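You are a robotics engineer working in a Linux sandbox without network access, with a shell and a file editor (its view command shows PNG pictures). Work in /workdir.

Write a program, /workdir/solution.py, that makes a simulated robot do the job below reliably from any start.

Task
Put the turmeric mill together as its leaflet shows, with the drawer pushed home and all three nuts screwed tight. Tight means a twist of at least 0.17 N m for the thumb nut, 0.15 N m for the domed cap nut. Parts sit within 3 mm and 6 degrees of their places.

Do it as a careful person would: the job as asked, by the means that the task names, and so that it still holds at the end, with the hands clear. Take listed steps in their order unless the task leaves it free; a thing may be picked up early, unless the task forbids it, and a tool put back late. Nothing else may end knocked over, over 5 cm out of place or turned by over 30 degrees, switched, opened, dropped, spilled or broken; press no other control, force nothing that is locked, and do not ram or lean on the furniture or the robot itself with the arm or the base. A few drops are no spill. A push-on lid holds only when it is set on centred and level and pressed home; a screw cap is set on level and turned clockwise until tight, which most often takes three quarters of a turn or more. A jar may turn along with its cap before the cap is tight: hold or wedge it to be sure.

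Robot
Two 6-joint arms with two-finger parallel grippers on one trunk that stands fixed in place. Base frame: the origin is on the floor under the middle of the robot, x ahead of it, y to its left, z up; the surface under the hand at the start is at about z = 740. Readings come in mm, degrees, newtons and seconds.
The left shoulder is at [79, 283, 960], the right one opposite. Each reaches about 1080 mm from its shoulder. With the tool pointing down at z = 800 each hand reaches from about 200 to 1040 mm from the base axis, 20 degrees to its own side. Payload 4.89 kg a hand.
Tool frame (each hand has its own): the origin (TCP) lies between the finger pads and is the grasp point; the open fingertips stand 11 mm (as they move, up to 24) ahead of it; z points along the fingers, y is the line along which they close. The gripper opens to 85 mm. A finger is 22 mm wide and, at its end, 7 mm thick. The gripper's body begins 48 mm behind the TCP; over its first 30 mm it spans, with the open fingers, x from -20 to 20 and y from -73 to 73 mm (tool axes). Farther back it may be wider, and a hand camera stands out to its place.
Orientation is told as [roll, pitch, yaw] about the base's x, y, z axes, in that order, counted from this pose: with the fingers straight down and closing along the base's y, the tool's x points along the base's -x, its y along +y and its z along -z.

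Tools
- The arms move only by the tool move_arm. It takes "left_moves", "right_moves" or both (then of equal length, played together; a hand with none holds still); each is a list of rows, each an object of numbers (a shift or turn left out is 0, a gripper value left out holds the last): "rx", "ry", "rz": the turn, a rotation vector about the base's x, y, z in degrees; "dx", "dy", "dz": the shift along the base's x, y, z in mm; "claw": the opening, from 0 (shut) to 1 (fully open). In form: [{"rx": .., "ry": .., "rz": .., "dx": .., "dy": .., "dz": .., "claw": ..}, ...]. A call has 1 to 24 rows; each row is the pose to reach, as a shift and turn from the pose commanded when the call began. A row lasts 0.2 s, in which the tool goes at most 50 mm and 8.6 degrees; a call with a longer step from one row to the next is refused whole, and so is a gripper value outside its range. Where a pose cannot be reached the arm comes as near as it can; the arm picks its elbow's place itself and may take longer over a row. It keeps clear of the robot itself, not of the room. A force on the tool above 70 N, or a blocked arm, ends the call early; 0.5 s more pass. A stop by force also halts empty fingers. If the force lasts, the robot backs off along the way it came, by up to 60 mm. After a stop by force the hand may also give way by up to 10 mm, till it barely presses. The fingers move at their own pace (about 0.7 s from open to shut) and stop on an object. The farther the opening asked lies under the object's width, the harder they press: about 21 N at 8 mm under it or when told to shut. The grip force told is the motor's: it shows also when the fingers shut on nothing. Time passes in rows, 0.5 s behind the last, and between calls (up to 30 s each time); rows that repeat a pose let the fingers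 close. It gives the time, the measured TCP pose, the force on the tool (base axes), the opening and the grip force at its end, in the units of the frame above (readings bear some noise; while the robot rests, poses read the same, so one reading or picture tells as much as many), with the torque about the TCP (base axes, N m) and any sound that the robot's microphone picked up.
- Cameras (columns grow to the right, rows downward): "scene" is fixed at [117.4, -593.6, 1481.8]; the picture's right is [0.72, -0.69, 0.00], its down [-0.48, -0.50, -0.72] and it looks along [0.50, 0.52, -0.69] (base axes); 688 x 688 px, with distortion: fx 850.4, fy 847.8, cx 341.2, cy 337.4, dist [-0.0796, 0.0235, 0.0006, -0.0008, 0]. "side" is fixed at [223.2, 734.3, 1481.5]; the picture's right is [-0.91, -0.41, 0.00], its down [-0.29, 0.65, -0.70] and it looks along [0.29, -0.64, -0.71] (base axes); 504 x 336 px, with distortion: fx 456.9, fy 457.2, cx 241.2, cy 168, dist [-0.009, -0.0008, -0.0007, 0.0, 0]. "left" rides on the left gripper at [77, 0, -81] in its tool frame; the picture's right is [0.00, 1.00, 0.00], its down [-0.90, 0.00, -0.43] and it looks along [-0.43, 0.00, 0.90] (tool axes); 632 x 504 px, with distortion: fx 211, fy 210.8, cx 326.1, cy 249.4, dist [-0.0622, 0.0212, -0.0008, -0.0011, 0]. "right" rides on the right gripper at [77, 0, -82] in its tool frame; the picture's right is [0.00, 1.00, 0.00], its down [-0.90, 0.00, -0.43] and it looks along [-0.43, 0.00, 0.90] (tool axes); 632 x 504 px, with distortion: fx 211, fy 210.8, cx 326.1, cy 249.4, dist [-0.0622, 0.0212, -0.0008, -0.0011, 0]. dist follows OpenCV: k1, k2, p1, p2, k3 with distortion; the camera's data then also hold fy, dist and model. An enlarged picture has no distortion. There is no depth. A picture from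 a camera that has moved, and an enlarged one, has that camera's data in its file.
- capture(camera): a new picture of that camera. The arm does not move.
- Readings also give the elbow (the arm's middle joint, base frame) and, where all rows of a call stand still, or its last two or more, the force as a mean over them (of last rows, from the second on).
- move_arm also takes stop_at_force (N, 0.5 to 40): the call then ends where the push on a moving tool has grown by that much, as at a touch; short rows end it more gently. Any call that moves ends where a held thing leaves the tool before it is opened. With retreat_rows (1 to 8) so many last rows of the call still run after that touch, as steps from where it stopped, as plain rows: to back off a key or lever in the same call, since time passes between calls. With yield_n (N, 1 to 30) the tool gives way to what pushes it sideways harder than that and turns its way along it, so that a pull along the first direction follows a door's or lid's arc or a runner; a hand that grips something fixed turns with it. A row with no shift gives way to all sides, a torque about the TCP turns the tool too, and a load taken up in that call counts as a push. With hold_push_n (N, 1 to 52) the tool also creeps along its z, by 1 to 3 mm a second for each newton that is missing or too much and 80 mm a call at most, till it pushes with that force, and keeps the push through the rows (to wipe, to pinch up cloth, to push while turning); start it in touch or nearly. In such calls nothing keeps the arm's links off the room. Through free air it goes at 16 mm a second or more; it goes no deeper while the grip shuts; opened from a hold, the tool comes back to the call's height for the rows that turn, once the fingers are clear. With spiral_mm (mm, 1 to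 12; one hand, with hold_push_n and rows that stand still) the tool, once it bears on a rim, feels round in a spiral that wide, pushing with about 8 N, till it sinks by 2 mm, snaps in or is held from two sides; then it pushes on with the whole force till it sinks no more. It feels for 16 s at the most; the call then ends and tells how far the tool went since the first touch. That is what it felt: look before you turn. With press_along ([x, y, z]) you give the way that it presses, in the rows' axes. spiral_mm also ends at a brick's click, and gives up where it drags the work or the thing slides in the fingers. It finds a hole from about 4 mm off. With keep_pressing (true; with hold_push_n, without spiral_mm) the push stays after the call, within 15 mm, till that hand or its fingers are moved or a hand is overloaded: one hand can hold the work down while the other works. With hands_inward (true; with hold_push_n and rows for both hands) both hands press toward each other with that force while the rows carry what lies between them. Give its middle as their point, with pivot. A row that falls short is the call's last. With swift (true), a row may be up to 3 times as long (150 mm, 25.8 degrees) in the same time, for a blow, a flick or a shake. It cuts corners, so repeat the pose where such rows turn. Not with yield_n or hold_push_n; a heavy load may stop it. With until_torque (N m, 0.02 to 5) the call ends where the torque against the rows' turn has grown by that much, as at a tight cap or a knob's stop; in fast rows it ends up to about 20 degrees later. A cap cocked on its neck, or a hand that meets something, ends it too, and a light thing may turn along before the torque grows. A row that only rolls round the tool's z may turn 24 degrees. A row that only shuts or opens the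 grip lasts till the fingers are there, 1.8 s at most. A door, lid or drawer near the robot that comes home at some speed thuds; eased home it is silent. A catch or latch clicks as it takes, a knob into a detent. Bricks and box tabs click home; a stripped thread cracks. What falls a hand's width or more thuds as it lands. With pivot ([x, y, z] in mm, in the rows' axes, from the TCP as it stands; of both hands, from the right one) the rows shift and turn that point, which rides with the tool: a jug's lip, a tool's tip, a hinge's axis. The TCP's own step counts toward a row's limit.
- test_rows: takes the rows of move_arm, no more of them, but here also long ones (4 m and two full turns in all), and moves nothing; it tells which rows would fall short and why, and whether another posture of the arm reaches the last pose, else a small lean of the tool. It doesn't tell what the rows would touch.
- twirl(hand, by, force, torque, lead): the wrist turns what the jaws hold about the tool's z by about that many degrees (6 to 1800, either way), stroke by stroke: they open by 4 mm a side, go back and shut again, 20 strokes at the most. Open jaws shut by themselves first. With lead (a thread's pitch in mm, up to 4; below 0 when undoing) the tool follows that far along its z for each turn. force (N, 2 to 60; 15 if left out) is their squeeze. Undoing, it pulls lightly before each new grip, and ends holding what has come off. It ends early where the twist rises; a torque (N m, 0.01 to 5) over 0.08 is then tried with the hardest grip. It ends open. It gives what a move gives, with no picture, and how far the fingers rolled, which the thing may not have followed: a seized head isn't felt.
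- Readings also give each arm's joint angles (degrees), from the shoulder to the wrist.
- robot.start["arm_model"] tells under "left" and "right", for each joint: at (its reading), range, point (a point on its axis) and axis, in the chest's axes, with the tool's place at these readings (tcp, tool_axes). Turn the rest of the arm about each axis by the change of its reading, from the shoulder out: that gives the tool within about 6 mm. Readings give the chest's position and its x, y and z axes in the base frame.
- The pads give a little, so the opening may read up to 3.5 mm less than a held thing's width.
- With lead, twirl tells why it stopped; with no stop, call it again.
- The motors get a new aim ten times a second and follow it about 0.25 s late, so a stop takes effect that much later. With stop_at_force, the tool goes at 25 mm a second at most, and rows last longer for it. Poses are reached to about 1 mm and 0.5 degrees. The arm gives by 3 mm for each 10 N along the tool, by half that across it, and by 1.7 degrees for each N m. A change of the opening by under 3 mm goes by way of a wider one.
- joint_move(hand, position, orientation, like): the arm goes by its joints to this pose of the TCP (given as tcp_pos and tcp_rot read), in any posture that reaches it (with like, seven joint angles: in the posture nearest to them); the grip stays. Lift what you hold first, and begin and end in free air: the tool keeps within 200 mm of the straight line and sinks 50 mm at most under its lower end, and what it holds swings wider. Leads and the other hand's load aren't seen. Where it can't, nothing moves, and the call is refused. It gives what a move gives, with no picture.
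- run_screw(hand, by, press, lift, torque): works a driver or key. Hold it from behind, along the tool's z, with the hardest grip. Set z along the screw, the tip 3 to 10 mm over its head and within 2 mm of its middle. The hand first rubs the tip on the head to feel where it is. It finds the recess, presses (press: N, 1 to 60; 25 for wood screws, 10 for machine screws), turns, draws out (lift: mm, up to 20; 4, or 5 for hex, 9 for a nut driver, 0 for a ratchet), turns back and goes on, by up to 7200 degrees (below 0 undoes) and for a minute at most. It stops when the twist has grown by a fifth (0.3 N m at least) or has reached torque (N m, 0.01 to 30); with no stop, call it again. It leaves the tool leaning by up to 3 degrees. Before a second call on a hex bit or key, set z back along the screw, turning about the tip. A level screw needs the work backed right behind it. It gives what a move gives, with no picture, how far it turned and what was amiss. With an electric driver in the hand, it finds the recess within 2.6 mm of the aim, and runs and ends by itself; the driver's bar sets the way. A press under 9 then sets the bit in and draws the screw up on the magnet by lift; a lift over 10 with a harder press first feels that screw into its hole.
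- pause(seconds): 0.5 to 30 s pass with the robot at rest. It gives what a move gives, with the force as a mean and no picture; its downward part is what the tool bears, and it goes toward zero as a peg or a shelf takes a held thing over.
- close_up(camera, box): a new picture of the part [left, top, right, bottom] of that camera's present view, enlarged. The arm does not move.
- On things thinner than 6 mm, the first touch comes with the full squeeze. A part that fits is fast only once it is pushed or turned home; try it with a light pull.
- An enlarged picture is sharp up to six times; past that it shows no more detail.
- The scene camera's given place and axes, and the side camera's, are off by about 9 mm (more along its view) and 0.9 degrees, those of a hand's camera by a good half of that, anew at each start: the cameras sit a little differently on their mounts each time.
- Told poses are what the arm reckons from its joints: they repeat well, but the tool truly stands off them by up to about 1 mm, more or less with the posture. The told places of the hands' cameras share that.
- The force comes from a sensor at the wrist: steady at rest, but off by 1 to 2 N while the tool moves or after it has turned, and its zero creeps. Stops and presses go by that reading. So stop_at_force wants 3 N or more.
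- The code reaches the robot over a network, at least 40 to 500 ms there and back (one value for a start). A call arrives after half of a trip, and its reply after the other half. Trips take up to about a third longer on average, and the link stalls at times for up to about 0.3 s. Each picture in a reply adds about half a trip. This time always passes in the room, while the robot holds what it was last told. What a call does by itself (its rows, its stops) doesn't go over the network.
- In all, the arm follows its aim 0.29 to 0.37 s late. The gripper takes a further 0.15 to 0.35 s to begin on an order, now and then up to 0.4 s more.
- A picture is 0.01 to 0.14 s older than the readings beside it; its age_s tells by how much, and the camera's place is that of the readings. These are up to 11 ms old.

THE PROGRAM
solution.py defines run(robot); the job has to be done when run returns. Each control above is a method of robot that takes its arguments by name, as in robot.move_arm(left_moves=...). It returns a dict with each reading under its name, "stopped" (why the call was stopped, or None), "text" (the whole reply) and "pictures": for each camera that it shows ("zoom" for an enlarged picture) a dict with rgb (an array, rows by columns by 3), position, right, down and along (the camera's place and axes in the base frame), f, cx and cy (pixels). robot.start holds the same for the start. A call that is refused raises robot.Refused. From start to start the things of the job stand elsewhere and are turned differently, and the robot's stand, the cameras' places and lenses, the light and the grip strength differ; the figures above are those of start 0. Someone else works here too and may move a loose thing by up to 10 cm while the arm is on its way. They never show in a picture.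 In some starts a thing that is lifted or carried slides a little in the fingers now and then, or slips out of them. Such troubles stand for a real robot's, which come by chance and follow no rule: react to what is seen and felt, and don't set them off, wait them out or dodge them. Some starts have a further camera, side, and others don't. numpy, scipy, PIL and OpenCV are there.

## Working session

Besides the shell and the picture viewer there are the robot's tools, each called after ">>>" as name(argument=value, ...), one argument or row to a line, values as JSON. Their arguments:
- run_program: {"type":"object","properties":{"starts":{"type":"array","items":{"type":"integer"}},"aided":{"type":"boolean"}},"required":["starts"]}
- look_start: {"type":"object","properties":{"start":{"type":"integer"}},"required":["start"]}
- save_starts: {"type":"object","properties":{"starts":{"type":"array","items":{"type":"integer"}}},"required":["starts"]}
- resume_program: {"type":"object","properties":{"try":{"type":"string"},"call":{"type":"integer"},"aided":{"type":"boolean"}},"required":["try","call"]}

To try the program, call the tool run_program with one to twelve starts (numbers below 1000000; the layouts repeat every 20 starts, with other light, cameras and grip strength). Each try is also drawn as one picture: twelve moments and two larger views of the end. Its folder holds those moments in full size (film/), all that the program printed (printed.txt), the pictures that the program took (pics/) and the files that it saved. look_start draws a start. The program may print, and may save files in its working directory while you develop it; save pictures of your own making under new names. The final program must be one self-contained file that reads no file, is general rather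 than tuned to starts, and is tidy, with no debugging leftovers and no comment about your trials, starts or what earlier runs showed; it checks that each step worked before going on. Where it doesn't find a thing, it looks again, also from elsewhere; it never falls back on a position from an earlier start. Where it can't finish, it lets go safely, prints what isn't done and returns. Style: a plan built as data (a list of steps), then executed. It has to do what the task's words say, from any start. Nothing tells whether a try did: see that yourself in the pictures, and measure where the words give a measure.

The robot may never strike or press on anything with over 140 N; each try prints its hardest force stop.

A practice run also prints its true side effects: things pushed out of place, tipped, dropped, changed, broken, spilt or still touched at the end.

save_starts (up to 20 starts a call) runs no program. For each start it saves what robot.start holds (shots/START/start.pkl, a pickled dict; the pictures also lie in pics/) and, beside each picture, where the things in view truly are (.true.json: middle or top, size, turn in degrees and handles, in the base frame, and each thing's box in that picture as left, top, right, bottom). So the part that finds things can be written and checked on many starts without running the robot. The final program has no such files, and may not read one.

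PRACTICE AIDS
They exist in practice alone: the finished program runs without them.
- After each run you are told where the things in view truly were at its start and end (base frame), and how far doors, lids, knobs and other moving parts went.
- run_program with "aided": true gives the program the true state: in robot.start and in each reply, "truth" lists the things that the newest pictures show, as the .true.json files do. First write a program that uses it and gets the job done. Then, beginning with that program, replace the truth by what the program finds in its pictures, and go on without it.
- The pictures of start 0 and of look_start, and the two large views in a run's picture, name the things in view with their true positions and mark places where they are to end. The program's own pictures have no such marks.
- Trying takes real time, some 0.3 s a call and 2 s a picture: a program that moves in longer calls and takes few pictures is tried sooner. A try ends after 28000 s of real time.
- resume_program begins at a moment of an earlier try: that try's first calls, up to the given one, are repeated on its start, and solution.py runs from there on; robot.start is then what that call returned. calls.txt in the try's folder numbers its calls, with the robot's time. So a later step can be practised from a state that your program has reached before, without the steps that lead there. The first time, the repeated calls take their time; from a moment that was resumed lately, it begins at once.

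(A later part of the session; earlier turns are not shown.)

```bash
cd /workdir/my/src; cat 40_arm.py 50_bench.py
```

```text
# ---------------------------------------------------------------- the arms

FAST, GENTLE, CAREFUL = 45.0, 5.0, 2.0    # mm to a row
ARM_SPAN = 817.0
WRIST_TWIST = 166.0
MOST_ROWS = 24


@dataclass(frozen=True)
class Pose:
    """A pose of a hand. Its camera trails the heading yaw; a positive pitch points the fingers that way."""
    place: np.ndarray
    yaw: float
    pitch: float = 0.0

    @cached_property
    def turn(self):
        return Rotation.from_euler('xyz', [0, -self.pitch, self.yaw], degrees=True)

    @cached_property
    def tool(self):
        return self.turn.as_matrix() * [-1, 1, -1]

    def shifted(self, shift):
        return replace(self, place=self.place + shift)

    def at(self, z):
        return replace(self, place=at_height(self.place, z))

    def toward(self, goal, share):
        return Pose(self.place + (goal.place - self.place) * share, self.yaw + (goal.yaw - self.yaw) * share,
                    self.pitch + (goal.pitch - self.pitch) * share)

    def angle_to(self, goal):
        return float(np.hypot(goal.yaw - self.yaw, goal.pitch - self.pitch))

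    def steps_to(self, goal, step):
        count = int(max(np.linalg.norm(goal.place - self.place) / step, self.angle_to(goal) / 7.8)) + 1
        return [self.toward(goal, (k + 1) / count) for k in range(count)]


@dataclass
class Hold:
    """A part in the fingers: its foot from the TCP, in axes that turn with the hand, and its yaw from the hand's."""
    part: Part
    offset: np.ndarray
    turn: float

    @classmethod
    def of(cls, part, pose):
        return cls(part, (part.place - pose.place) @ spin(pose.yaw), part.yaw - pose.yaw)

    def part_at(self, pose):
        return Part(self.part.shape, pose.place + spin(pose.yaw) @ self.offset, pose.yaw + self.turn)

    def pose_for(self, place, yaw):
        """The hand's pose that gives the part this place and yaw."""
        return Pose(place - spin(yaw - self.turn) @ self.offset, yaw - self.turn, self.part.shape.grip.pitch)


class Arm:
    """One arm with its gripper and camera. Keeps track of the pose that it was last told to take."""

    def __init__(self, robot, name, readings):
        self.robot, self.name, self.readings = robot, name, readings
        self.side = 1 if name == 'left' else -1
        self.shoulder = np.array(readings['chest position']) + robot.start['arm_model'][name]['point'][0]
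        self.mount, self.table = np.zeros(6), TABLE
        self.hold, self.opening, self.parked, self.busy = None, FULL_OPEN, False, False
        self.lens = robot.start['pictures'][name]
        self.aim, self.turn = None, None
        self.adopt_pose()

    def read(self, what):
        return np.array(self.readings[f'{self.name}_{what}'], float)

    def call(self, control, **arguments):
        try:
            reply = getattr(self.robot, control)(**arguments)
        except self.robot.Refused as refusal:
            raise Trouble(f'the robot refused {control}: {refusal}') from refusal
        self.readings.update(reply)
        return reply

    def measured_turn(self):
        return Rotation.from_euler('xyz', self.read('tcp_rot'), degrees=True)

    def measured(self):
        """The pose that the arm reads, with the yaw counted through whole turns as the wrist stands."""
        _, pitch, yaw = self.read('tcp_rot')
        joints = self.read('joint angles')
        rough = self.side * (joints[-1] - joints[0])
        return Pose(self.read('tcp_pos'), rough + wrap(yaw - rough), -pitch)

    def adopt_pose(self):
        self.aim, self.turn = self.measured(), self.measured_turn()

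    def posture(self, pose):
        """How much stretch the arm has left in this pose, its bearing, and how far its wrist is twisted."""
        wrist = pose.place - 242 * pose.tool[:, 2] - self.shoulder
        azimuth = bearing(wrist) + self.side * np.degrees(np.arcsin(134 / max(np.hypot(*wrist[:2]), 135)))
        across = heading(azimuth + 90)
        outward = np.cross(pose.tool[:, 2], across)
        outward /= np.linalg.norm(outward)
        span = np.linalg.norm(wrist - 100 * outward + self.side * 134 * across)
        twist = bearing(-pose.tool[:, 0] @ np.column_stack([outward, np.cross(outward, pose.tool[:, 2])]))
        return ARM_SPAN - span, azimuth, twist

    def reaches(self, pose):
        stretch, _, twist = self.posture(pose)
        return 8 < stretch < 620 and abs(twist) < WRIST_TWIST and self.side * pose.place[1] > -240

    def unwound(self, pose):
        """The same pose, with the yaw counted as the wrist has to take it."""
        _, azimuth, twist = self.posture(pose)
        return replace(pose, yaw=azimuth + twist + wrap(pose.yaw - azimuth - twist))

    def within_reach(self, pose):
        inward = heading(bearing(self.shoulder - pose.place))
        while self.posture(pose)[0] < 5 and gap(pose.place, self.shoulder) > 400:
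            pose = pose.shifted(3 * inward)
        return pose

    def body(self, pose, opening=None):
        """Points on the hand in this pose, and under what it holds."""
        points = moved(hand_points(round(self.opening if opening is None else opening)), pose.tool, pose.place)
        if self.hold is None:
            return points
        return np.vstack([points, self.hold.part_at(pose).world(self.hold.part.shape.solid * [1, 1, 0])])

    def rows(self, poses, opening=None):
        grip = {} if opening is None else {'claw': opening / FULL_OPEN}
        steps = [np.r_[pose.place - self.aim.place, (pose.turn * self.turn.inv()).as_rotvec(degrees=True)]
                 for pose in poses]
        return [dict(zip(('dx', 'dy', 'dz', 'rx', 'ry', 'rz'), map(float, step)), **grip) for step in steps]

    def arrive(self, pose, free):
        """Notes the new aim. In free air the readings wear away what the bookkeeping has got wrong."""
        share = 0.3 if free else 0.0
        error = (self.measured_turn() * pose.turn.inv()).as_rotvec()
        miss = self.read('tcp_pos') - pose.place
        if np.linalg.norm(miss) > 12 or np.degrees(np.linalg.norm(error)) > 5:
            self.adopt_pose()
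            raise Trouble(f'the {self.name} arm fell short')
        self.aim, self.turn = pose.shifted(share * miss), Rotation.from_rotvec(share * error) * pose.turn

    def halted(self, goal):
        """Notes where a stop has left the aim, which is on the way to the goal unless the hand gave way."""
        now = self.measured()
        way = (goal.place - self.aim.place) / (np.linalg.norm(goal.place - self.aim.place) + 1e-9)
        on_way = self.aim.place + way * ((now.place - self.aim.place) @ way)
        if np.linalg.norm(now.place - on_way) < 1.2 and self.aim.angle_to(goal) < 0.7:
            self.aim = replace(self.aim, place=on_way)
        else:
            self.adopt_pose()

    def check_hold(self):
        if self.hold and self.read('width') < self.hold.part.shape.grip.width - 7:
            part, lost = self.hold.part, self.hold.part_at(self.measured())
            part.place, part.yaw, self.hold = at_height(lost.place, self.table), lost.yaw, None
            raise Dropped(f'the {part.shape.name} has slipped out of the fingers')

    def move(self, *goals, step=FAST, opening=None, feel=None):
        """Goes through the goals in straight lines. With feel it stops at that force, and tells whether it did."""
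        poses = [self.aim]
        for goal in goals:
            poses += poses[-1].steps_to(goal, step) + [goal] * (step == FAST)
        poses = [self.within_reach(pose) for pose in poses[1:]]
        guard = {} if feel is None else {'stop_at_force': feel}
        self.parked = False
        self.opening = self.opening if opening is None else opening
        for first in range(0, len(poses), MOST_ROWS):
            batch = poses[first:first + MOST_ROWS]
            stopped = self.call('move_arm', **{f'{self.name}_moves': self.rows(batch, opening)}, **guard)['stopped']
            if stopped:
                self.halted(batch[-1])
            else:
                self.arrive(batch[-1], free=step == FAST and first + MOST_ROWS >= len(poses))
            self.check_hold()
            if stopped and feel is None:
                raise Trouble(f'the {self.name} arm was stopped: {stopped}')
            if stopped:
                return True
        return False

    def open(self, opening):
        self.hold, self.opening = None, opening
        self.call('move_arm', **{f'{self.name}_moves': [{'claw': opening / FULL_OPEN}]})

    def shut(self):
        self.call('move_arm', **{f'{self.name}_moves': [{'claw': 0.0}]})
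        self.opening = float(self.read('width'))
        return self.opening

    def roll(self, yaw, opening, step=23.5, torque=None):
        """Sets the fingers, then turns the upright hand to this yaw. Tells whether the torque stopped it."""
        angle = yaw - self.aim.yaw
        count = int(abs(angle) / step) + 1
        rows = [{'claw': opening / FULL_OPEN}] + [{'rz': float(angle * k / count)} for k in range(1, count + 1)]
        guard = {} if torque is None else {'until_torque': torque}
        stopped = self.call('move_arm', **{f'{self.name}_moves': rows}, **guard)['stopped']
        self.hold, self.opening = None, float(self.read('width'))
        if stopped:
            self.adopt_pose()
            if torque is None or 'torque' not in stopped:
                raise Trouble(f'the {self.name} hand was stopped: {stopped}')
        else:
            self.aim, self.turn = replace(self.aim, yaw=yaw), Rotation.from_euler('z', angle, degrees=True) * self.turn
        return bool(stopped)

    def twist(self, readings=1):
        """The torque about the upright that the wrist feels, as the mean of so many readings."""
        twists = [self.read('ft_torque')[2]]
        while len(twists) < readings:
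            self.call('pause', seconds=0.5)
            twists.append(self.read('ft_torque')[2])
        return float(np.mean(twists))

    def view(self, window):
        picture = self.call('close_up', camera=self.name, box=[int(edge) for edge in window])['pictures']['zoom']
        return View(picture, self.read('tcp_pos'), float(self.read('width')), self.mount)

    def look_at(self, points):
        """A picture, enlarged so far that it just holds these points."""
        pose = self.measured()
        seen = (points - pose.place - pose.tool @ (CAMERA_PLACE + self.mount[:3])) @ pose.tool @ CAMERA_AXES
        size = np.array(self.lens['rgb'].shape[1::-1])
        pixels = seen[:, :2] / np.maximum(seen[:, 2:], 5) * self.lens['f'] + [self.lens['cx'], self.lens['cy']]
        low, high = np.clip(pixels.min(0) - 8, 0, size), np.clip(pixels.max(0) + 8, 0, size)
        span = size * np.clip(((high - low) / size).max(), 0.2, 0.9)
        corner = np.clip((low + high - span) / 2, 0, size - span)
        return self.view([*corner, *(corner + span)])


def move_both(goals, opening=None):
    """Moves several arms at once through free air, each straight to its goal."""
    count = max(len(arm.aim.steps_to(goal, FAST)) for arm, goal in goals.items())
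    starts = {arm: arm.aim for arm in goals}
    for first in range(0, count + 1, MOST_ROWS):
        shares = np.minimum(np.arange(first + 1, min(first + MOST_ROWS, count + 1) + 1) / count, 1)
        paths = {arm: [starts[arm].toward(goal, share) for share in shares] for arm, goal in goals.items()}
        rows = {f'{arm.name}_moves': arm.rows(path, opening) for arm, path in paths.items()}
        stopped = next(iter(goals)).call('move_arm', **rows)['stopped']
        for arm, path in paths.items():
            arm.parked, arm.opening = False, arm.opening if opening is None else opening
            arm.adopt_pose() if stopped else arm.arrive(path[-1], free=shares[-1] == 1)
        if stopped:
            raise Trouble(f'the arms were stopped: {stopped}')


# ---------------------------------------------------------------- finding, fetching and setting down

HIGH = TABLE + 300
SURVEY_WINDOW = (168, 30, 484, 282)
FINGER_WINDOW = (186, 230, 466, 454)
SURVEY_STOPS = (477, 637, 797)
LOOK_HEIGHT = 75.0
LEAST_ROOM, GOOD_ROOM = 4.5, 13.0
IMPOSSIBLE = -np.inf


def clearance(points, obstacles):
    """The least distance, up to 30, from the points to the columns under the obstacle points."""
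    near = ((obstacles[:, :2] > points[:, :2].min(0) - 30) & (obstacles[:, :2] < points[:, :2].max(0) + 30)).all(1)
    obstacles = obstacles[near & (obstacles[:, 2] > points[:, 2].min() - 30)].astype(np.float32)
    if not len(obstacles):
        return 30.0
    points = points[points[:, 2] < obstacles[:, 2].max() + 30].astype(np.float32)
    x, y, z = (points[:, i, None] - obstacles[:, i] for i in range(3))
    return float(np.sqrt(min((x * x + y * y + np.maximum(z, 0) ** 2).min(), 900.0)))


def any_use(arm, hold):
    return 0.0


@dataclass
class Grasp:
    merit: float
    room: float
    arm: Arm
    part: Part
    turn: float

    def pose(self):
        grip = self.part.shape.grip
        return self.arm.unwound(Pose(self.part.point(*grip.spot), self.part.yaw + self.turn, grip.pitch))


class Bench:
    """What is known of the table and the parts on it, and the ways to move among them.

    A `use` is a function that tells how well an arm, with a given hold on a part, could do what comes next.
    """

    def __init__(self, robot):
        readings = dict(robot.start)
        self.arms = [Arm(robot, name, readings) for name in ('left', 'right')]
        self.box, self.parts = None, [Part(shape) for shape in LOOSE_PARTS]
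        self.views, self.clutter, self.keep_free = [], np.zeros((0, 3)), np.zeros((0, 3))

    def other(self, arm):
        return next(other for other in self.arms if other is not arm)

    def loose(self, shape=None):
        return [part for part in self.parts if not part.fitted and shape in (None, part.shape)]

    def standing(self, *skip):
        """The box and the parts whose places are known, but for these and any in a hand."""
        skip += tuple(arm.hold.part for arm in self.arms if arm.hold)
        return [part for part in [self.box] + self.parts if part and part.place is not None and part not in skip]

    def obstacles(self, arm, *skip):
        other = self.other(arm)
        points = [self.clutter] + [part.world(part.shape.solid) for part in self.standing(*skip)]
        return np.vstack(points + [other.body(other.aim)] * other.busy)

    # Moving about

    def safe_height(self, arm, poses, opening):
        """The lowest height of the TCP at which the hand and its load pass over everything in these poses."""
        def cells(points):
            return tuple(np.clip(np.round((points[:, :2] + [0, 1000]) / 5).astype(int), 0, 399).T)

        tops, obstacles = np.full((400, 400), TABLE, np.float32), self.obstacles(arm)
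        np.maximum.at(tops, cells(obstacles), obstacles[:, 2])
        tops = cv2.dilate(tops, cv2.getStructuringElement(cv2.MORPH_ELLIPSE, (9, 9)))
        bodies = [(pose, arm.body(pose, width)) for pose in poses for width in {arm.opening, opening}]
        return max(pose.place[2] + (tops[cells(body)] - body[:, 2]).max() + 16 for pose, body in bodies)

    def travel(self, arm, goal, opening=None, alone=True):
        """Takes the hand up, across and down to a pose in free air."""
        other = self.other(arm)
        if alone and not (other.parked or other.busy):
            self.park(other)
        goal = arm.unwound(goal)
        z = self.safe_height(arm, [arm.aim] + arm.aim.steps_to(goal, 20), opening)
        if gap(arm.aim.place, goal.place) < 5 and arm.aim.angle_to(goal) < 3 and opening in (None, arm.opening):
            z = TABLE
        corners = [arm.aim.at(z)] * bool(z > arm.aim.place[2]) + [goal.at(z)] * bool(z > goal.place[2])
        if opening is not None and z > arm.aim.place[2]:
            arm.move(corners.pop(0))
        arm.move(*corners, goal, opening=opening)

    def park(self, arm):
        self.travel(arm, Pose(np.array([450, 470 * arm.side, HIGH]), 0), alone=False)
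        arm.parked = True

    # Looking

    def survey(self):
        """Pictures of the whole table, taken by both hands from high up."""
        self.views = []
        for x in SURVEY_STOPS:
            move_both({arm: Pose(np.array([x, 210 * arm.side, HIGH]), 0) for arm in self.arms}, FULL_OPEN)
            self.views += [arm.view(SURVEY_WINDOW) for arm in self.arms]
        move_both({arm: Pose(np.array([450, 470 * arm.side, HIGH]), 0) for arm in self.arms})
        for arm in self.arms:
            arm.parked = True

    def more_views(self, near=None):
        """New pictures from high up, one at a time, beginning over the given point."""
        spots = [(x, y) for y in (0, -210, 210, -420, 420) for x in (400, 560, 720)]
        if near is not None:
            spots = [near[:2] - [20, 0]] + sorted(spots, key=lambda spot: gap(spot, near))
        for yaw in (0, 90):
            for spot in spots:
                poses = {arm: Pose(at_height(np.array(spot) + 77 * heading(yaw * arm.side)[:2], HIGH), yaw * arm.side)
                         for arm in self.arms if not arm.busy}
                poses = {arm: arm.within_reach(pose) for arm, pose in poses.items() if arm.side * spot[1] > -220}
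                if poses:
                    arm = max(poses, key=lambda arm: arm.side * spot[1] + 150 * (not arm.parked))
                    self.travel(arm, poses[arm], FULL_OPEN)
                    yield arm, arm.view(SURVEY_WINDOW)

    def search(self, part):
        """Looks about till the part is found, beginning where it was last."""
        near, part.place = part.place, None
        for arm, view in self.more_views(near):
            found = find_part([view], part.shape, self.standing(), arm.table)
            if found:
                part.place, part.yaw = found.place, found.yaw
                return
        raise Trouble(f'the {part.shape.name} is nowhere to be seen')

    def find_box(self):
        self.survey()
        boxes = [box for box in map(find_box, self.views) if box]
        extra = (find_box(view) for _, view in self.more_views())
        self.box = max(boxes, key=lambda box: box.score) if boxes else next(filter(None, extra), None)
        if self.box is None:
            raise Trouble('the box is nowhere to be seen')
        self.box.place[2] = TABLE

    def calibrate_cameras(self):
        """Finds how each camera really sits on its hand, and the table's height as that arm reckons it."""
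        for arm in self.arms:
            views, boxes = [], []
            for yaw in (40, -60):
                self.travel(arm, Pose(self.box.place + 190 * UP, yaw * arm.side), FULL_OPEN)
                views.append(arm.view((166, 72, 486, 327)))
                boxes.append(find_box(views[-1], self.box.place, 130))
                if boxes[-1] is None:
                    self.find_box()
                    raise Trouble('the box was not where it had been')
                self.box.place[:2] = boxes[-1].place[:2]
            self.park(arm)
            fingers = arm.view(FINGER_WINDOW)
            arm.mount[:], box = calibrate(views, boxes, fingers)
            if min(support(view, box.world(BOX.edges), view.unhidden())[0] for view in views) < 0.75:
                arm.mount[:] = 0
                raise Trouble(f'the pictures of the {arm.name} camera do not agree')
            self.box, arm.table = box, box.place[2]
            self.views += views

    def find_front(self):
        """Looks at the box's faces till it finds the one with the drawer's opening."""
        faces = [Part(BOX, self.box.place, self.box.yaw + turn) for turn in (0, 90, 180, 270)]
        for face in sorted(faces, key=lambda face: -abs(heading(face.yaw)[1] - 0.1)):
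            eye = face.point(0, -190, 250)
            poses = [(arm, arm.unwound(Pose(eye + 77 * heading(face.yaw + turn), face.yaw + turn)))
                     for arm in self.arms for turn in (0, 45, 90, 135, 180)]
            arm, pose = min(((arm, pose) for arm, pose in poses if arm.reaches(pose)),
                            key=lambda option: abs(option[1].yaw) - option[0].side * eye[1])
            self.travel(arm, pose, FULL_OPEN)
            view = arm.look_at(face.world(slab(-80, 80, -80, 0, BOX_TOP, 40)))
            self.views.append(view)
            if opening_contrast(view, face) > 0.08:
                self.box.yaw = wrap(face.yaw)
                return
        raise Trouble('no face of the box shows an opening')

    def find_parts(self):
        for part in self.loose():
            found = find_part(self.views, part.shape, self.standing(part), self.box.place[2])
            if found:
                part.place, part.yaw = found.place, found.yaw
        self.clutter = map_clutter(self.views, self.standing())
        for part in self.loose():
            if part.place is None:
                self.search(part)
                self.clutter = self.clutter[np.hypot(*(self.clutter - part.place).T[:2]) > part.shape.radius + 40]

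    def track_box(self, arm, view, hiding=()):
        """Measures the box anew, and with it what is fitted. Tells whether it was still about where it had been."""
        fitted = [part for part in self.parts if part.fitted]
        guess = Part(BOX, at_height(self.box.place, arm.table), self.box.yaw)
        box = measure(view, guess, view.unhidden([part for part in fitted if part.shape is not DRAWER] + list(hiding)), 4.0)
        stayed = box.score > 0.3
        if not stayed:
            box = find_box(view, guess.place, 130)
            if box is None:
                return False
            box.place[2], box.yaw = arm.table, guess.yaw + wrap(box.yaw - guess.yaw, 90)
        for part in fitted:
            part.place, part.yaw = box.world(self.box.local(part.place))[0], part.yaw + box.yaw - self.box.yaw
        self.box = box
        return stayed

    def look_at_box(self, arm, yaw):
        for height in (215, 300, 300):
            pose = arm.unwound(Pose(self.box.place + height * UP, yaw))
            self.travel(arm, arm.within_reach(pose.at(max(pose.place[2], self.safe_height(arm, [pose], None)))))
            hiding = [arm.hold.part_at(arm.aim)] if arm.hold else []
            if self.track_box(arm, arm.look_at(self.box.world(disc(0.5 * height, BOX_TOP, step=50))), hiding):
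                return
        raise Trouble('the box is not where it had been')

    # Fetching

    def best_grasp(self, part, use):
        """The arm and the turn of the hand that suit the part, its neighbours and its use best, or None."""
        grip, options = part.shape.grip, []
        for arm in [arm for arm in self.arms if not arm.busy]:
            obstacles = self.obstacles(arm, part)
            for turn in grip.turns:
                grasp = Grasp(0.0, 0.0, arm, part, turn)
                pose = grasp.pose()
                above = pose.shifted(LOOK_HEIGHT * UP)
                grasp.merit = use(arm, Hold.of(part, pose)) if arm.reaches(pose) and arm.reaches(above) else IMPOSSIBLE
                if grasp.merit > IMPOSSIBLE:
                    grasp.room = clearance(moved(hand_points(grip.opening), pose.tool, pose.place), obstacles)
                    grasp.merit += (min(grasp.room, GOOD_ROOM) - 20 * (grasp.room < LEAST_ROOM)
                                    + min(arm.posture(above)[0], 100) / 40 + min(arm.side * part.place[1], 0) / 100
                                    - abs(pose.yaw - arm.aim.yaw) / 120 - 0.5 * arm.parked)
                    options.append(grasp)
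        return max(options, key=lambda grasp: grasp.merit, default=None)

    def handy(self, part, use):
        grasp = self.best_grasp(part, use)
        return grasp is not None and grasp.room >= LEAST_ROOM

    def pick(self, grasp):
        """Looks at the part from close by and takes it. Tells whether it is in the hand."""
        arm, part, grip = grasp.arm, grasp.part, grasp.part.shape.grip
        part.place[2] = arm.table
        self.travel(arm, grasp.pose().shifted(LOOK_HEIGHT * UP), grip.opening)
        view = arm.look_at(part.world(np.vstack([part.shape.solid, part.shape.surround])))
        seen = measure(view, part, view.unhidden(), 8.0)
        if seen.score < part.shape.match:
            self.search(part)
            return False
        stayed = gap(seen.place, part.place) < 6
        part.place, part.yaw = seen.place, seen.yaw
        if not stayed:
            return False
        pose = grasp.pose()
        above = pose.at(arm.aim.place[2])
        arm.move(above)
        if not arm.move(pose, step=GENTLE, feel=5):
            pose = replace(pose, place=arm.read('tcp_pos'))
            if abs(arm.shut() - grip.width) < 2.5:
                arm.hold = Hold.of(part, pose)
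                arm.hold.offset[1] = -(spin(arm.hold.turn) @ grip.spot)[1]
                return True
            arm.open(grip.opening)
        arm.move(above)
        return False

    def fetch(self, parts, use):
        """Takes one of these parts so that it can be used, first moving it or a neighbour if need be."""
        for _ in range(7):
            for part in parts:
                if part.place is None:
                    self.search(part)
            grasps = [grasp for grasp in (self.best_grasp(part, use) for part in parts) if grasp]
            grasp = max(grasps, key=lambda grasp: grasp.merit, default=None)
            if grasp is None or grasp.room < LEAST_ROOM:
                if self.make_room(grasp.part if grasp else parts[0], use):
                    continue
            if grasp is None:
                raise Trouble(f'the {parts[0].shape.name} is out of reach')
            if self.pick(grasp):
                return grasp.arm
        raise Trouble(f'the {parts[0].shape.name} could not be taken')

    def make_room(self, part, use):
        """Moves the part, or else a neighbour that hems it in, to a free spot. Tells whether anything was moved."""
        solid = part.world(part.shape.solid * [1, 1, 0])
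        neighbours = [other for other in self.standing(part, self.box) if not other.fitted
                      and gap(other.place, part.place) < other.shape.radius + part.shape.radius + 50]
        neighbours.sort(key=lambda other: clearance(solid, other.world(other.shape.solid)))
        grasps = [grasp for grasp in (self.best_grasp(other, any_use) for other in [part] + neighbours) if grasp]
        grasp = max(grasps, key=lambda grasp: min(grasp.room, LEAST_ROOM), default=None)
        if grasp is None or grasp.room < 1:
            return False
        if self.pick(grasp):
            self.set_down(grasp.arm, use if grasp.part is part else any_use, away_from=part.place)
        return True

    def free_pose(self, arm, use, away_from):
        """The nearest pose in which the held part stands free on the table and can be taken again for its use."""
        hold, shape = arm.hold, arm.hold.part.shape
        obstacles, here = self.obstacles(arm), hold.part_at(arm.aim)
        taken = cKDTree(np.vstack([obstacles, self.keep_free])[:, :2])
        spots = [np.array([x, self.box.place[1] + y, arm.table]) for x in range(330, 800, 20) for y in range(-340, 341, 20)]
        spots = [spot for spot in spots if away_from is None or gap(spot, away_from) > shape.radius + 50]
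        for margin in (35, 18):
            for spot in sorted(spots, key=lambda spot: gap(spot, here.place) + 0.3 * gap(spot, self.box.place)):
                for turn in (0, 45, -45, 90, -90, 180) if taken.query(spot[:2])[0] > margin else ():
                    part, pose = Part(shape, spot, here.yaw + turn), arm.unwound(hold.pose_for(spot, here.yaw + turn))
                    if (taken.query(part.world(shape.solid)[:, :2])[0].min() > margin
                            and arm.reaches(pose) and arm.reaches(pose.shifted(LOOK_HEIGHT * UP))
                            and clearance(moved(hand_points(shape.grip.opening), pose.tool, pose.place), obstacles) > 10):
                        grasp = self.best_grasp(part, use)
                        if grasp and grasp.room > 10:
                            return pose
        raise Trouble(f'there is no free spot for the {shape.name}')

    def set_down(self, arm, use=any_use, away_from=None):
        pose = self.free_pose(arm, use, away_from)
        self.travel(arm, pose.shifted(25 * UP))
        arm.move(pose.shifted(-3 * UP), step=CAREFUL, feel=4)
        part = self.let_go(arm)
        part.place[2] = arm.table
        arm.move(arm.aim.shifted(LOOK_HEIGHT * UP))

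    @staticmethod
    def let_go(arm):
        part, now = arm.hold.part, arm.hold.part_at(replace(arm.aim, place=arm.read('tcp_pos')))
        part.place, part.yaw = now.place, now.yaw
        arm.open(part.shape.grip.opening)
        return part
```

```bash
cd /workdir/my/src; cat 60_job.py 70_plan.py
```

```text
# ---------------------------------------------------------------- putting the mill together

@dataclass(frozen=True)
class Seat:
    """Where a part goes, in the box's frame."""
    shape: Shape
    height: float          # of its foot, when it has gone in
    entry: float           # the height that its foot has to clear on the way there
    force: float = 4.0
    spot: tuple = (0.0, 0.0)
    yaws: tuple = tuple(range(0, 360, 15))
    twists: tuple = (0.0,)    # small turns to try if it doesn't go in
    blind: bool = False    # whether the part, in the hand, hides the box from the camera


@dataclass(frozen=True)
class Thread:
    """How a nut is run down."""
    seat: Seat
    height: float          # of its foot, when it is tight
    torque: float          # the least that counts as tight, N m
    stroke: float          # the turn that there is room for
    step: float            # the turn that adds a little to the twist, once the nut is down


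DRAWER_FLOOR, DRAWER_LIFT = 12.0, 17.0
DRAWER_START, DRAWER_IN, DRAWER_HOME = -136.0, -62.0, -31.0
KNOB_REACH = 56.0 + 11.0      # from the drawer's middle to the TCP of shut fingers on its knob
CRANK_KNOB, KNOB_WIDTH, KNOB_OPENING = (76.5, 0.0, 27.0), 23.7, 45.0
NUT_OPENING = 33.0
SEATED_TORQUE, GOAL_TORQUE, TORQUE_NOISE = 0.09, 0.25, 0.02
MOST_TURNS = 30
SEARCH_OFFSETS = [np.zeros(3)] + [radius * heading(angle) for radius, count in ((1.1, 6), (2.2, 8))
                                  for angle in np.arange(count) * 360 / count]


class Job(Bench):
    """The steps of the leaflet."""

    def __init__(self, robot):
        super().__init__(robot)
        self.seated = {}

    def sight(self, arm, blind=False):
        """Measures the held part and the box from over the box."""
        pose = replace(arm.aim, place=arm.read('tcp_pos'))
        part, held = arm.hold.part, arm.hold.part_at(pose)
        view = arm.look_at(np.vstack([self.box.world(BOX.edges)[:, :3], held.world(held.shape.solid)]))
        seen = measure(view, held, view.unhidden(), 2.4)
        if seen.clarity < 0.35 or gap(seen.place, held.place) > min(1.6 + 0.5 * part.slides, 2.6):
            part.slides += 1
            raise Trouble(f'the {part.shape.name} has slid in the fingers')
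        arm.hold = replace(Hold.of(seen, pose), part=part)
        if not (blind or self.track_box(arm, view, [held])):
            self.look_at_box(arm, arm.aim.yaw)

    def seat_pose(self, arm, hold, seat):
        """The hand's pose, nearest to its present yaw, with the part in its seat; None if there is none in reach."""
        place = self.box.point(*seat.spot, seat.height)
        poses = [arm.unwound(hold.pose_for(place, self.box.yaw + yaw)) for yaw in seat.yaws]
        poses = [pose for pose in poses
                 if arm.reaches(pose) and arm.reaches(pose.shifted((seat.entry + 10 - seat.height) * UP))]
        return min(poses, key=lambda pose: abs(pose.yaw - arm.aim.yaw), default=None)

    def can_seat(self, seat):
        def use(arm, hold):
            pose = self.seat_pose(arm, hold, seat)
            return IMPOSSIBLE if pose is None else min(arm.posture(pose)[0], 120) / 40
        return use

    def insert(self, arm, seat, yaw):
        """Lowers the held part into its seat, with the hand at about this yaw, and feels round if it lands high."""
        turn = yaw + arm.hold.turn - self.box.yaw

        def pose(height, offset=np.zeros(3), twist=0.0):
            return arm.unwound(arm.hold.pose_for(self.box.point(*seat.spot, height) + offset, self.box.yaw + turn + twist))

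        self.travel(arm, pose(seat.entry + 10))
        self.sight(arm, seat.blind)
        self.travel(arm, pose(seat.entry + 10))
        if seat.entry > seat.height + 50:
            arm.move(pose(seat.entry - 10), step=CAREFUL, feel=seat.force) or arm.move(
                pose(seat.height + 20), step=GENTLE, feel=seat.force)
        tries = [(SEARCH_OFFSETS[0], twist) for twist in seat.twists]
        tries += [(offset, seat.twists[k % len(seat.twists)]) for k, offset in enumerate(SEARCH_OFFSETS[1:])]
        for number, (offset, twist) in enumerate(tries):
            if number:
                arm.move(arm.aim.shifted(3 * UP), pose(foot + 3, offset, twist), step=GENTLE)
            arm.move(pose(seat.height - 2.5, offset, twist), step=CAREFUL / (2 if number else 1), feel=seat.force)
            foot = arm.hold.part_at(arm.measured()).place[2] - arm.table
            if foot < seat.height + 2.5:
                arm.hold.part.fitted, self.seated[seat] = True, arm.hold.part
                return
        raise Trouble(f'the {seat.shape.name} did not go in')

    def sits(self, arm, part, height):
        """Lifts the hand off a fitted part, and tells whether the part is seen where it should be."""
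        part.place[2] = arm.table + height
        for lift in (55, 30):
            arm.move(arm.aim.shifted(lift * UP))
            view = arm.look_at(part.world(np.vstack([part.shape.solid, part.shape.surround])))
            seen = measure(view, part, view.unhidden(), 2.4)
            if seen.clarity > 0.4 and gap(seen.place, part.place) < 2.5:
                return True
        return False

    def unfit(self, part):
        part.fitted = False
        self.seated = {seat: other for seat, other in self.seated.items() if other is not part}

    def leave(self, arm, height):
        """Lets go of a part in its seat. If it then doesn't sit right, the hand takes it again."""
        pose, hold = arm.aim, arm.hold
        if self.sits(arm, self.let_go(arm), height):
            return
        self.unfit(hold.part)
        arm.move(pose, step=GENTLE, feel=4)
        if abs(arm.shut() - hold.part.shape.grip.width) < 4:
            arm.hold = hold
        else:
            hold.part.place = None
        raise Trouble(f'the {hold.part.shape.name} does not sit right')

    def fit(self, seat):
        parts, use = self.loose(seat.shape), self.can_seat(seat)
        if seat.blind:
            grasp = parts[0].place is not None and self.best_grasp(parts[0], use)
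            self.look_at_box(grasp.arm if grasp else self.arms[0], 0)
        arm = self.fetch(parts, use)
        self.insert(arm, seat, self.seat_pose(arm, arm.hold, seat).yaw)
        self.leave(arm, seat.height)

    # The drawer

    def drawer_path(self, turn):
        """Points that the drawer and the hand pass on their way in, with the hand turned so from the drawer."""
        points = []
        for y in np.linspace(DRAWER_START, DRAWER_IN, 8):
            drawer = Part(DRAWER, self.box.point(0, y, DRAWER_LIFT), self.box.yaw)
            pose = Pose(drawer.point(*DRAWER.grip.spot), drawer.yaw + turn)
            points += [moved(hand_points(FULL_OPEN), pose.tool, pose.place),
                       drawer.world(DRAWER.solid * [1, 1, 0] - DRAWER_LIFT * UP)]
        return np.vstack(points)

    def clear_way(self):
        """Moves aside what lies before the drawer's opening."""
        path = np.vstack([self.drawer_path(turn) for turn in DRAWER.grip.turns])
        self.keep_free = path[path[:, 2] < TABLE + 60]
        for part in self.loose():
            if part.shape is not DRAWER and clearance(path, part.world(part.shape.solid)) < 8:
                self.set_down(self.fetch([part], any_use))

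    def insert_drawer(self):
        def pose(hold, y, z):
            return hold.pose_for(self.box.point(0, y, z), self.box.yaw)

        def use(arm, hold):
            if all(arm.reaches(pose(hold, y, z)) for y, z in ((0, 120), (DRAWER_START, 120), (DRAWER_START, 0))):
                return min(rooms[round(-hold.turn) % 360], GOOD_ROOM)
            return IMPOSSIBLE

        self.clear_way()
        rooms = {turn: clearance(self.drawer_path(turn), self.clutter) for turn in DRAWER.grip.turns}
        arm = self.fetch(self.loose(DRAWER), use)
        self.travel(arm, pose(arm.hold, 0, 120))
        self.sight(arm)
        self.travel(arm, pose(arm.hold, DRAWER_START, 70))
        if arm.move(arm.unwound(pose(arm.hold, DRAWER_START, DRAWER_LIFT)), step=GENTLE, feel=5):
            raise Trouble('something lies before the box')
        start = arm.aim
        if arm.move(arm.unwound(pose(arm.hold, DRAWER_IN, DRAWER_LIFT)), step=4, feel=5):
            arm.move(start, step=GENTLE)
            raise Trouble('the drawer caught on the box')
        arm.move(arm.unwound(pose(arm.hold, DRAWER_IN, DRAWER_FLOOR - 1)), step=1.5, feel=3)
        self.let_go(arm).fitted, self.keep_free = True, np.zeros((0, 3))
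        arm.move(arm.aim.shifted(LOOK_HEIGHT * UP))

    def push_drawer(self):
        """Pushes on the knob with shut fingers, and checks by where they stopped that the drawer is home."""
        def pose(y, z, turn):
            return Pose(self.box.point(0, y - KNOB_REACH, z), self.box.yaw + turn)

        drawer = next(part for part in self.parts if part.shape is DRAWER)
        options = [(arm, turn) for arm in self.arms for turn in DRAWER.grip.turns
                   if arm.reaches(pose(DRAWER_IN - 15, 110, turn))]
        arm, turn = min(options, key=lambda option: (option[0].parked, abs(wrap(
            self.box.yaw + option[1] - option[0].aim.yaw))))
        self.travel(arm, pose(DRAWER_IN - 15, 110, turn), 0)
        start = arm.unwound(pose(DRAWER_IN - 15, 48, turn))
        if arm.move(start, step=GENTLE, feel=5):
            raise Trouble('something lies before the drawer')
        arm.move(arm.unwound(pose(DRAWER_HOME + 4, 48, turn)), step=3, feel=6)
        stop = arm.read('tcp_pos')
        arm.move(start)
        self.look_at_box(arm, arm.aim.yaw)
        depth = self.box.local(stop)[1] + KNOB_REACH
        drawer.place = self.box.point(0, min(depth, DRAWER_HOME), DRAWER_FLOOR)
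        if depth < DRAWER_HOME - 2.5:
            raise Trouble(f'the drawer stands {DRAWER_HOME - depth:.0f} mm out')

    # The nuts

    def stroke(self, arm, thread):
        """The hand's pose on a tight nut at the start of a stroke, and how far it can turn from there."""
        place = self.box.point(*thread.seat.spot, thread.height + thread.seat.shape.grip.spot[2] - 1)
        inward = bearing(self.box.place - place) if any(thread.seat.spot) else arm.posture(Pose(place, 0))[1]
        pose = arm.unwound(Pose(place, inward))
        twist = arm.posture(pose)[2]
        before, after = (min(thread.stroke / 2, WRIST_TWIST - 1 - way * twist) for way in (1, -1))
        return replace(pose, yaw=pose.yaw + before), before + after

    def can_screw(self, thread):
        def use(arm, hold):
            pose, stroke = self.stroke(arm, thread)
            return stroke / 10 if stroke > 45 and arm.reaches(pose.shifted(30 * UP)) else IMPOSSIBLE
        return use

    def reach_nut(self, thread, back=0.0):
        """Sets open fingers round the nut on its thread, this far past the start of a stroke. Gives the arm."""
        use = self.can_screw(thread)
        arm = max((arm for arm in self.arms if not arm.busy), key=lambda arm: use(arm, None) - arm.parked)
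        nut = self.seated[thread.seat]
        if arm.parked:
            self.look_at_box(arm, 0)
        pose = self.stroke(arm, thread)[0]
        pose = Pose(at_height(nut.place, pose.place[2]), pose.yaw - back)
        self.travel(arm, pose.shifted(50 * UP), NUT_OPENING)
        if arm.move(pose, step=GENTLE, feel=5):
            raise Trouble(f'the fingers did not get round the {nut.shape.name}')
        return arm

    def tighten(self, thread):
        """Puts a nut on and runs it down stroke by stroke, till the wrist feels the twist that counts as tight."""
        if thread.seat in self.seated:
            arm = self.reach_nut(thread)
        else:
            arm = self.fetch(self.loose(thread.seat.shape), self.can_screw(thread))
            self.insert(arm, thread.seat, self.stroke(arm, thread)[0].yaw)
            arm.hold.part.place = arm.hold.part_at(arm.aim).place
        nut, (start, stroke) = self.seated[thread.seat], self.stroke(arm, thread)
        start = replace(start, place=at_height(nut.place, start.place[2]))

        def go_back():
            arm.roll(start.yaw, NUT_OPENING)
            if np.linalg.norm(arm.aim.place - start.place) > 0.4:
                arm.move(start, step=CAREFUL)

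        twist, drifts = 0.0, [SEATED_TORQUE]    # the sensor's zero drifts as the wrist turns
        for _ in range(int(MOST_TURNS * 360 / stroke)):
            zero = arm.twist()
            down = arm.roll(start.yaw - stroke, 0, torque=SEATED_TORQUE + max(np.median(drifts[-5:]), 0))
            if abs(arm.opening - nut.shape.grip.width) > 2.5:
                raise Trouble(f'the {nut.shape.name} is not between the fingers')
            drifts += [] if down else [arm.twist() - zero]
            go_back()
            if down:
                twist = self.wrench(arm, thread, stroke)
                if twist > thread.torque + TORQUE_NOISE:
                    break
                go_back()
        else:
            raise Trouble(f'the {nut.shape.name} did not come tight')
        if not self.sits(arm, nut, thread.height):
            raise Trouble(f'the {nut.shape.name} is not all the way down')

    @staticmethod
    def wrench(arm, thread, stroke):
        """Turns a nut on in small steps, till it is well tight or the fingers slip. Gives the greatest twist."""
        twists = [arm.twist(3)]
        for turned in np.arange(thread.step, stroke, thread.step):
            arm.roll(arm.aim.yaw - thread.step, 0)
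            twists.append(arm.twist())
            gain = twists[-1] - twists[0]
            if gain > GOAL_TORQUE or twists[-1] < max(twists) - 0.07 or (turned > 45 and gain < 0.05):
                break
        arm.open(NUT_OPENING)
        return float(max(twists - np.linspace(twists[0], arm.twist(3), len(twists))))

    # The crank

    def knob_pose(self, crank):
        """The pose in which a hand holds the crank's knob from the side."""
        pose = Pose(crank.point(*CRANK_KNOB), crank.yaw + 180, 60)
        return pose.shifted(-14 * pose.tool[:, 2])

    def fit_crank(self, seat, thread):
        """Sets the crank on the shaft. It would tip by itself, so the other hand holds its knob till the nut is on."""
        def toward_helper(arm):
            return replace(seat, yaws=(-90 * arm.side - self.box.yaw,))

        def crank_use(worker):
            knob = self.knob_pose(Part(CRANK, self.box.point(0, 0, seat.height), -90 * worker.side))

            def use(arm, hold):
                if arm is not worker or abs(wrap(hold.turn)) > 90 or not self.other(arm).reaches(knob):
                    return IMPOSSIBLE
                return self.can_seat(toward_helper(arm))(arm, hold) + self.can_screw(thread)(arm, hold)
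            return use

        def nut_use(worker):
            def use(arm, hold):
                own_side = arm.side * (hold.part.place[1] - self.box.place[1]) > -30
                return 0.0 if arm is worker and own_side else IMPOSSIBLE
            return use

        def fitness(arm):
            able = crank_use(arm)(arm, Hold(crank, -np.array(CRANK.grip.spot), 0))
            return able + 30 * self.handy(crank, crank_use(arm)) + 20 * self.handy(nut, nut_use(arm))

        (crank,), (nut,) = self.loose(CRANK), self.loose(CAP_NUT)
        arm = max(self.arms, key=fitness)
        if not self.handy(nut, nut_use(arm)):
            self.set_down(self.fetch([nut], any_use), nut_use(arm))
        self.fetch([crank], crank_use(arm))
        self.insert(arm, seat, self.seat_pose(arm, arm.hold, toward_helper(arm)).yaw)
        self.hand_over(arm)

    def hand_over(self, arm):
        helper = self.other(arm)
        crank = arm.hold.part_at(arm.measured())
        pose = helper.unwound(self.knob_pose(crank))
        arm.busy = True
        try:
            self.travel(helper, pose.shifted(-120 * pose.tool[:, 2]), KNOB_OPENING)
        finally:
            arm.busy, helper.busy = False, True
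        try:
            helper.move(pose.shifted(-50 * pose.tool[:, 2]))
            if helper.move(pose, step=GENTLE, feel=6) or abs(helper.shut() - KNOB_WIDTH) > 3:
                raise Trouble('the other hand did not get hold of the knob')
            self.leave(arm, crank.place[2] - arm.table)
        except Trouble:
            self.release_knob()
            raise

    def release_knob(self):
        for arm in self.arms:
            if arm.busy:
                arm.open(KNOB_OPENING)
                arm.move(arm.aim.shifted(-120 * arm.aim.tool[:, 2]))
                arm.busy = False
                self.park(arm)

    def measure_crank(self, arm, crank):
        """Looks down on the fitted crank and notes which way it points."""
        poses = [arm.unwound(Pose(self.box.point(0, 0, 290), crank.yaw + turn)) for turn in (90, -90, 120, -120, 180, 0)]
        pose = min([pose for pose in poses if arm.reaches(pose)][:2], key=lambda pose: abs(pose.yaw - arm.aim.yaw))
        self.travel(arm, pose, FULL_OPEN)
        view = arm.look_at(crank.world(disc(CRANK.radius, 20, step=30)))
        mask = view.unhidden()
        guess = next(peaks(view, CRANK_ARM, crank.place[:2] - 2, crank.place[:2] + 2, 1.0, mask, crank.place[2], 1), crank)
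        seen = measure(view, Part(CRANK_ARM, crank.place, guess.yaw), mask, 1.8)
        if seen.score < 0.3 or gap(seen.place, crank.place) > 4:
            raise Trouble('the crank does not sit right')
        crank.yaw = seen.yaw

    def point_crank(self, seat, thread):
        """Swings the crank, which turns freely with the shaft and the tight nut, to where the leaflet shows it."""
        self.release_knob()
        crank, arm = self.seated[seat], min(self.arms, key=lambda arm: arm.parked)
        for _ in range(6):
            self.measure_crank(arm, crank)
            miss = wrap(crank.yaw - self.box.yaw)
            if abs(miss) < 2:
                return
            stroke = self.stroke(arm, thread)[1]
            swing = float(np.clip(miss, -stroke, stroke))
            arm = self.reach_nut(thread, (stroke - swing) / 2)
            arm.roll(arm.aim.yaw - swing, 0, max(abs(swing) / 20, 4.0))
            arm.open(NUT_OPENING)
            crank.yaw -= swing
        raise Trouble('the crank does not point the right way')

    # After trouble, and at the end

    def recover(self):
        """Puts down what a hand has in it and lifts the hands off the work, but for one that holds the knob."""
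        for arm in self.arms:
            if arm.hold:
                self.unfit(arm.hold.part)
                self.set_down(arm)
            elif not (arm.busy or arm.parked):
                arm.open(min(arm.opening + 10, FULL_OPEN))
                arm.move(arm.aim.at(max(arm.aim.place[2], TABLE + 240)))

    def clear_hands(self):
        self.release_knob()
        for arm in self.arms:
            if not arm.parked:
                self.park(arm)


# ---------------------------------------------------------------- the plan

NEAR_STUD = Thread(Seat(THUMB_NUT, 88, 94, 4, (-56, -56)), 82, 0.17, 90, 4)
FAR_STUD = Thread(Seat(THUMB_NUT, 88, 94, 4, (56, 56)), 82, 0.17, 90, 4)
SHAFT_END = Thread(Seat(CAP_NUT, 179, 186, 4), 173, 0.15, 230, 9)
SHAFT_HEX = Seat(CRANK, 163, 186, 3, twists=(0, 28, -14, 14))

PLAN = [
    ('find the box', Job.find_box),
    ('calibrate the cameras', Job.calibrate_cameras),
    ('find the front of the box', Job.find_front),
    ('find the parts', Job.find_parts),
    ('slide the drawer in', Job.insert_drawer),
    ('push the drawer home', Job.push_drawer),
    ('set the ring burr in', Job.fit, Seat(RING, 60, 78)),
    ('stand the burr shaft in it', Job.fit, Seat(SHAFT, 60, 90)),
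    ('set the hopper on its studs', Job.fit, Seat(HOPPER, 78, 186, yaws=(45, 225), twists=(0, 0.8, -0.8), blind=True)),
    ('screw the first thumb nut tight', Job.tighten, NEAR_STUD),
    ('screw the second thumb nut tight', Job.tighten, FAR_STUD),
    ('put the lid on', Job.fit, Seat(LID, 123, 186)),
    ('put the collar on', Job.fit, Seat(COLLAR, 149, 186)),
    ('put the crank on', Job.fit_crank, SHAFT_HEX, SHAFT_END),
    ('screw the cap nut tight', Job.tighten, SHAFT_END),
    ('point the crank as the leaflet shows', Job.point_crank, SHAFT_HEX, SHAFT_END),
]
TRIES = 5


def attempt(job, name, action, *arguments):
    """Does one step, trying again after trouble. Tells whether it is done."""
    for _ in range(TRIES):
        try:
            action(job, *arguments)
            return True
        except Exception as trouble:
            print(f'Could not {name}: {trouble}.')
            try:
                job.recover()
            except Exception as more:
                print(f'While backing off: {more}.')
    return False


def run(robot):
    job = Job(robot)
    done = 0
    while done < len(PLAN) and attempt(job, *PLAN[done]):
        done += 1
    attempt(job, 'take the hands clear', Job.clear_hands)
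    left = [name for name, *_ in PLAN[done:]]
    print(f'Not done: {"; ".join(left)}.' if left else 'The mill is put together.')
```

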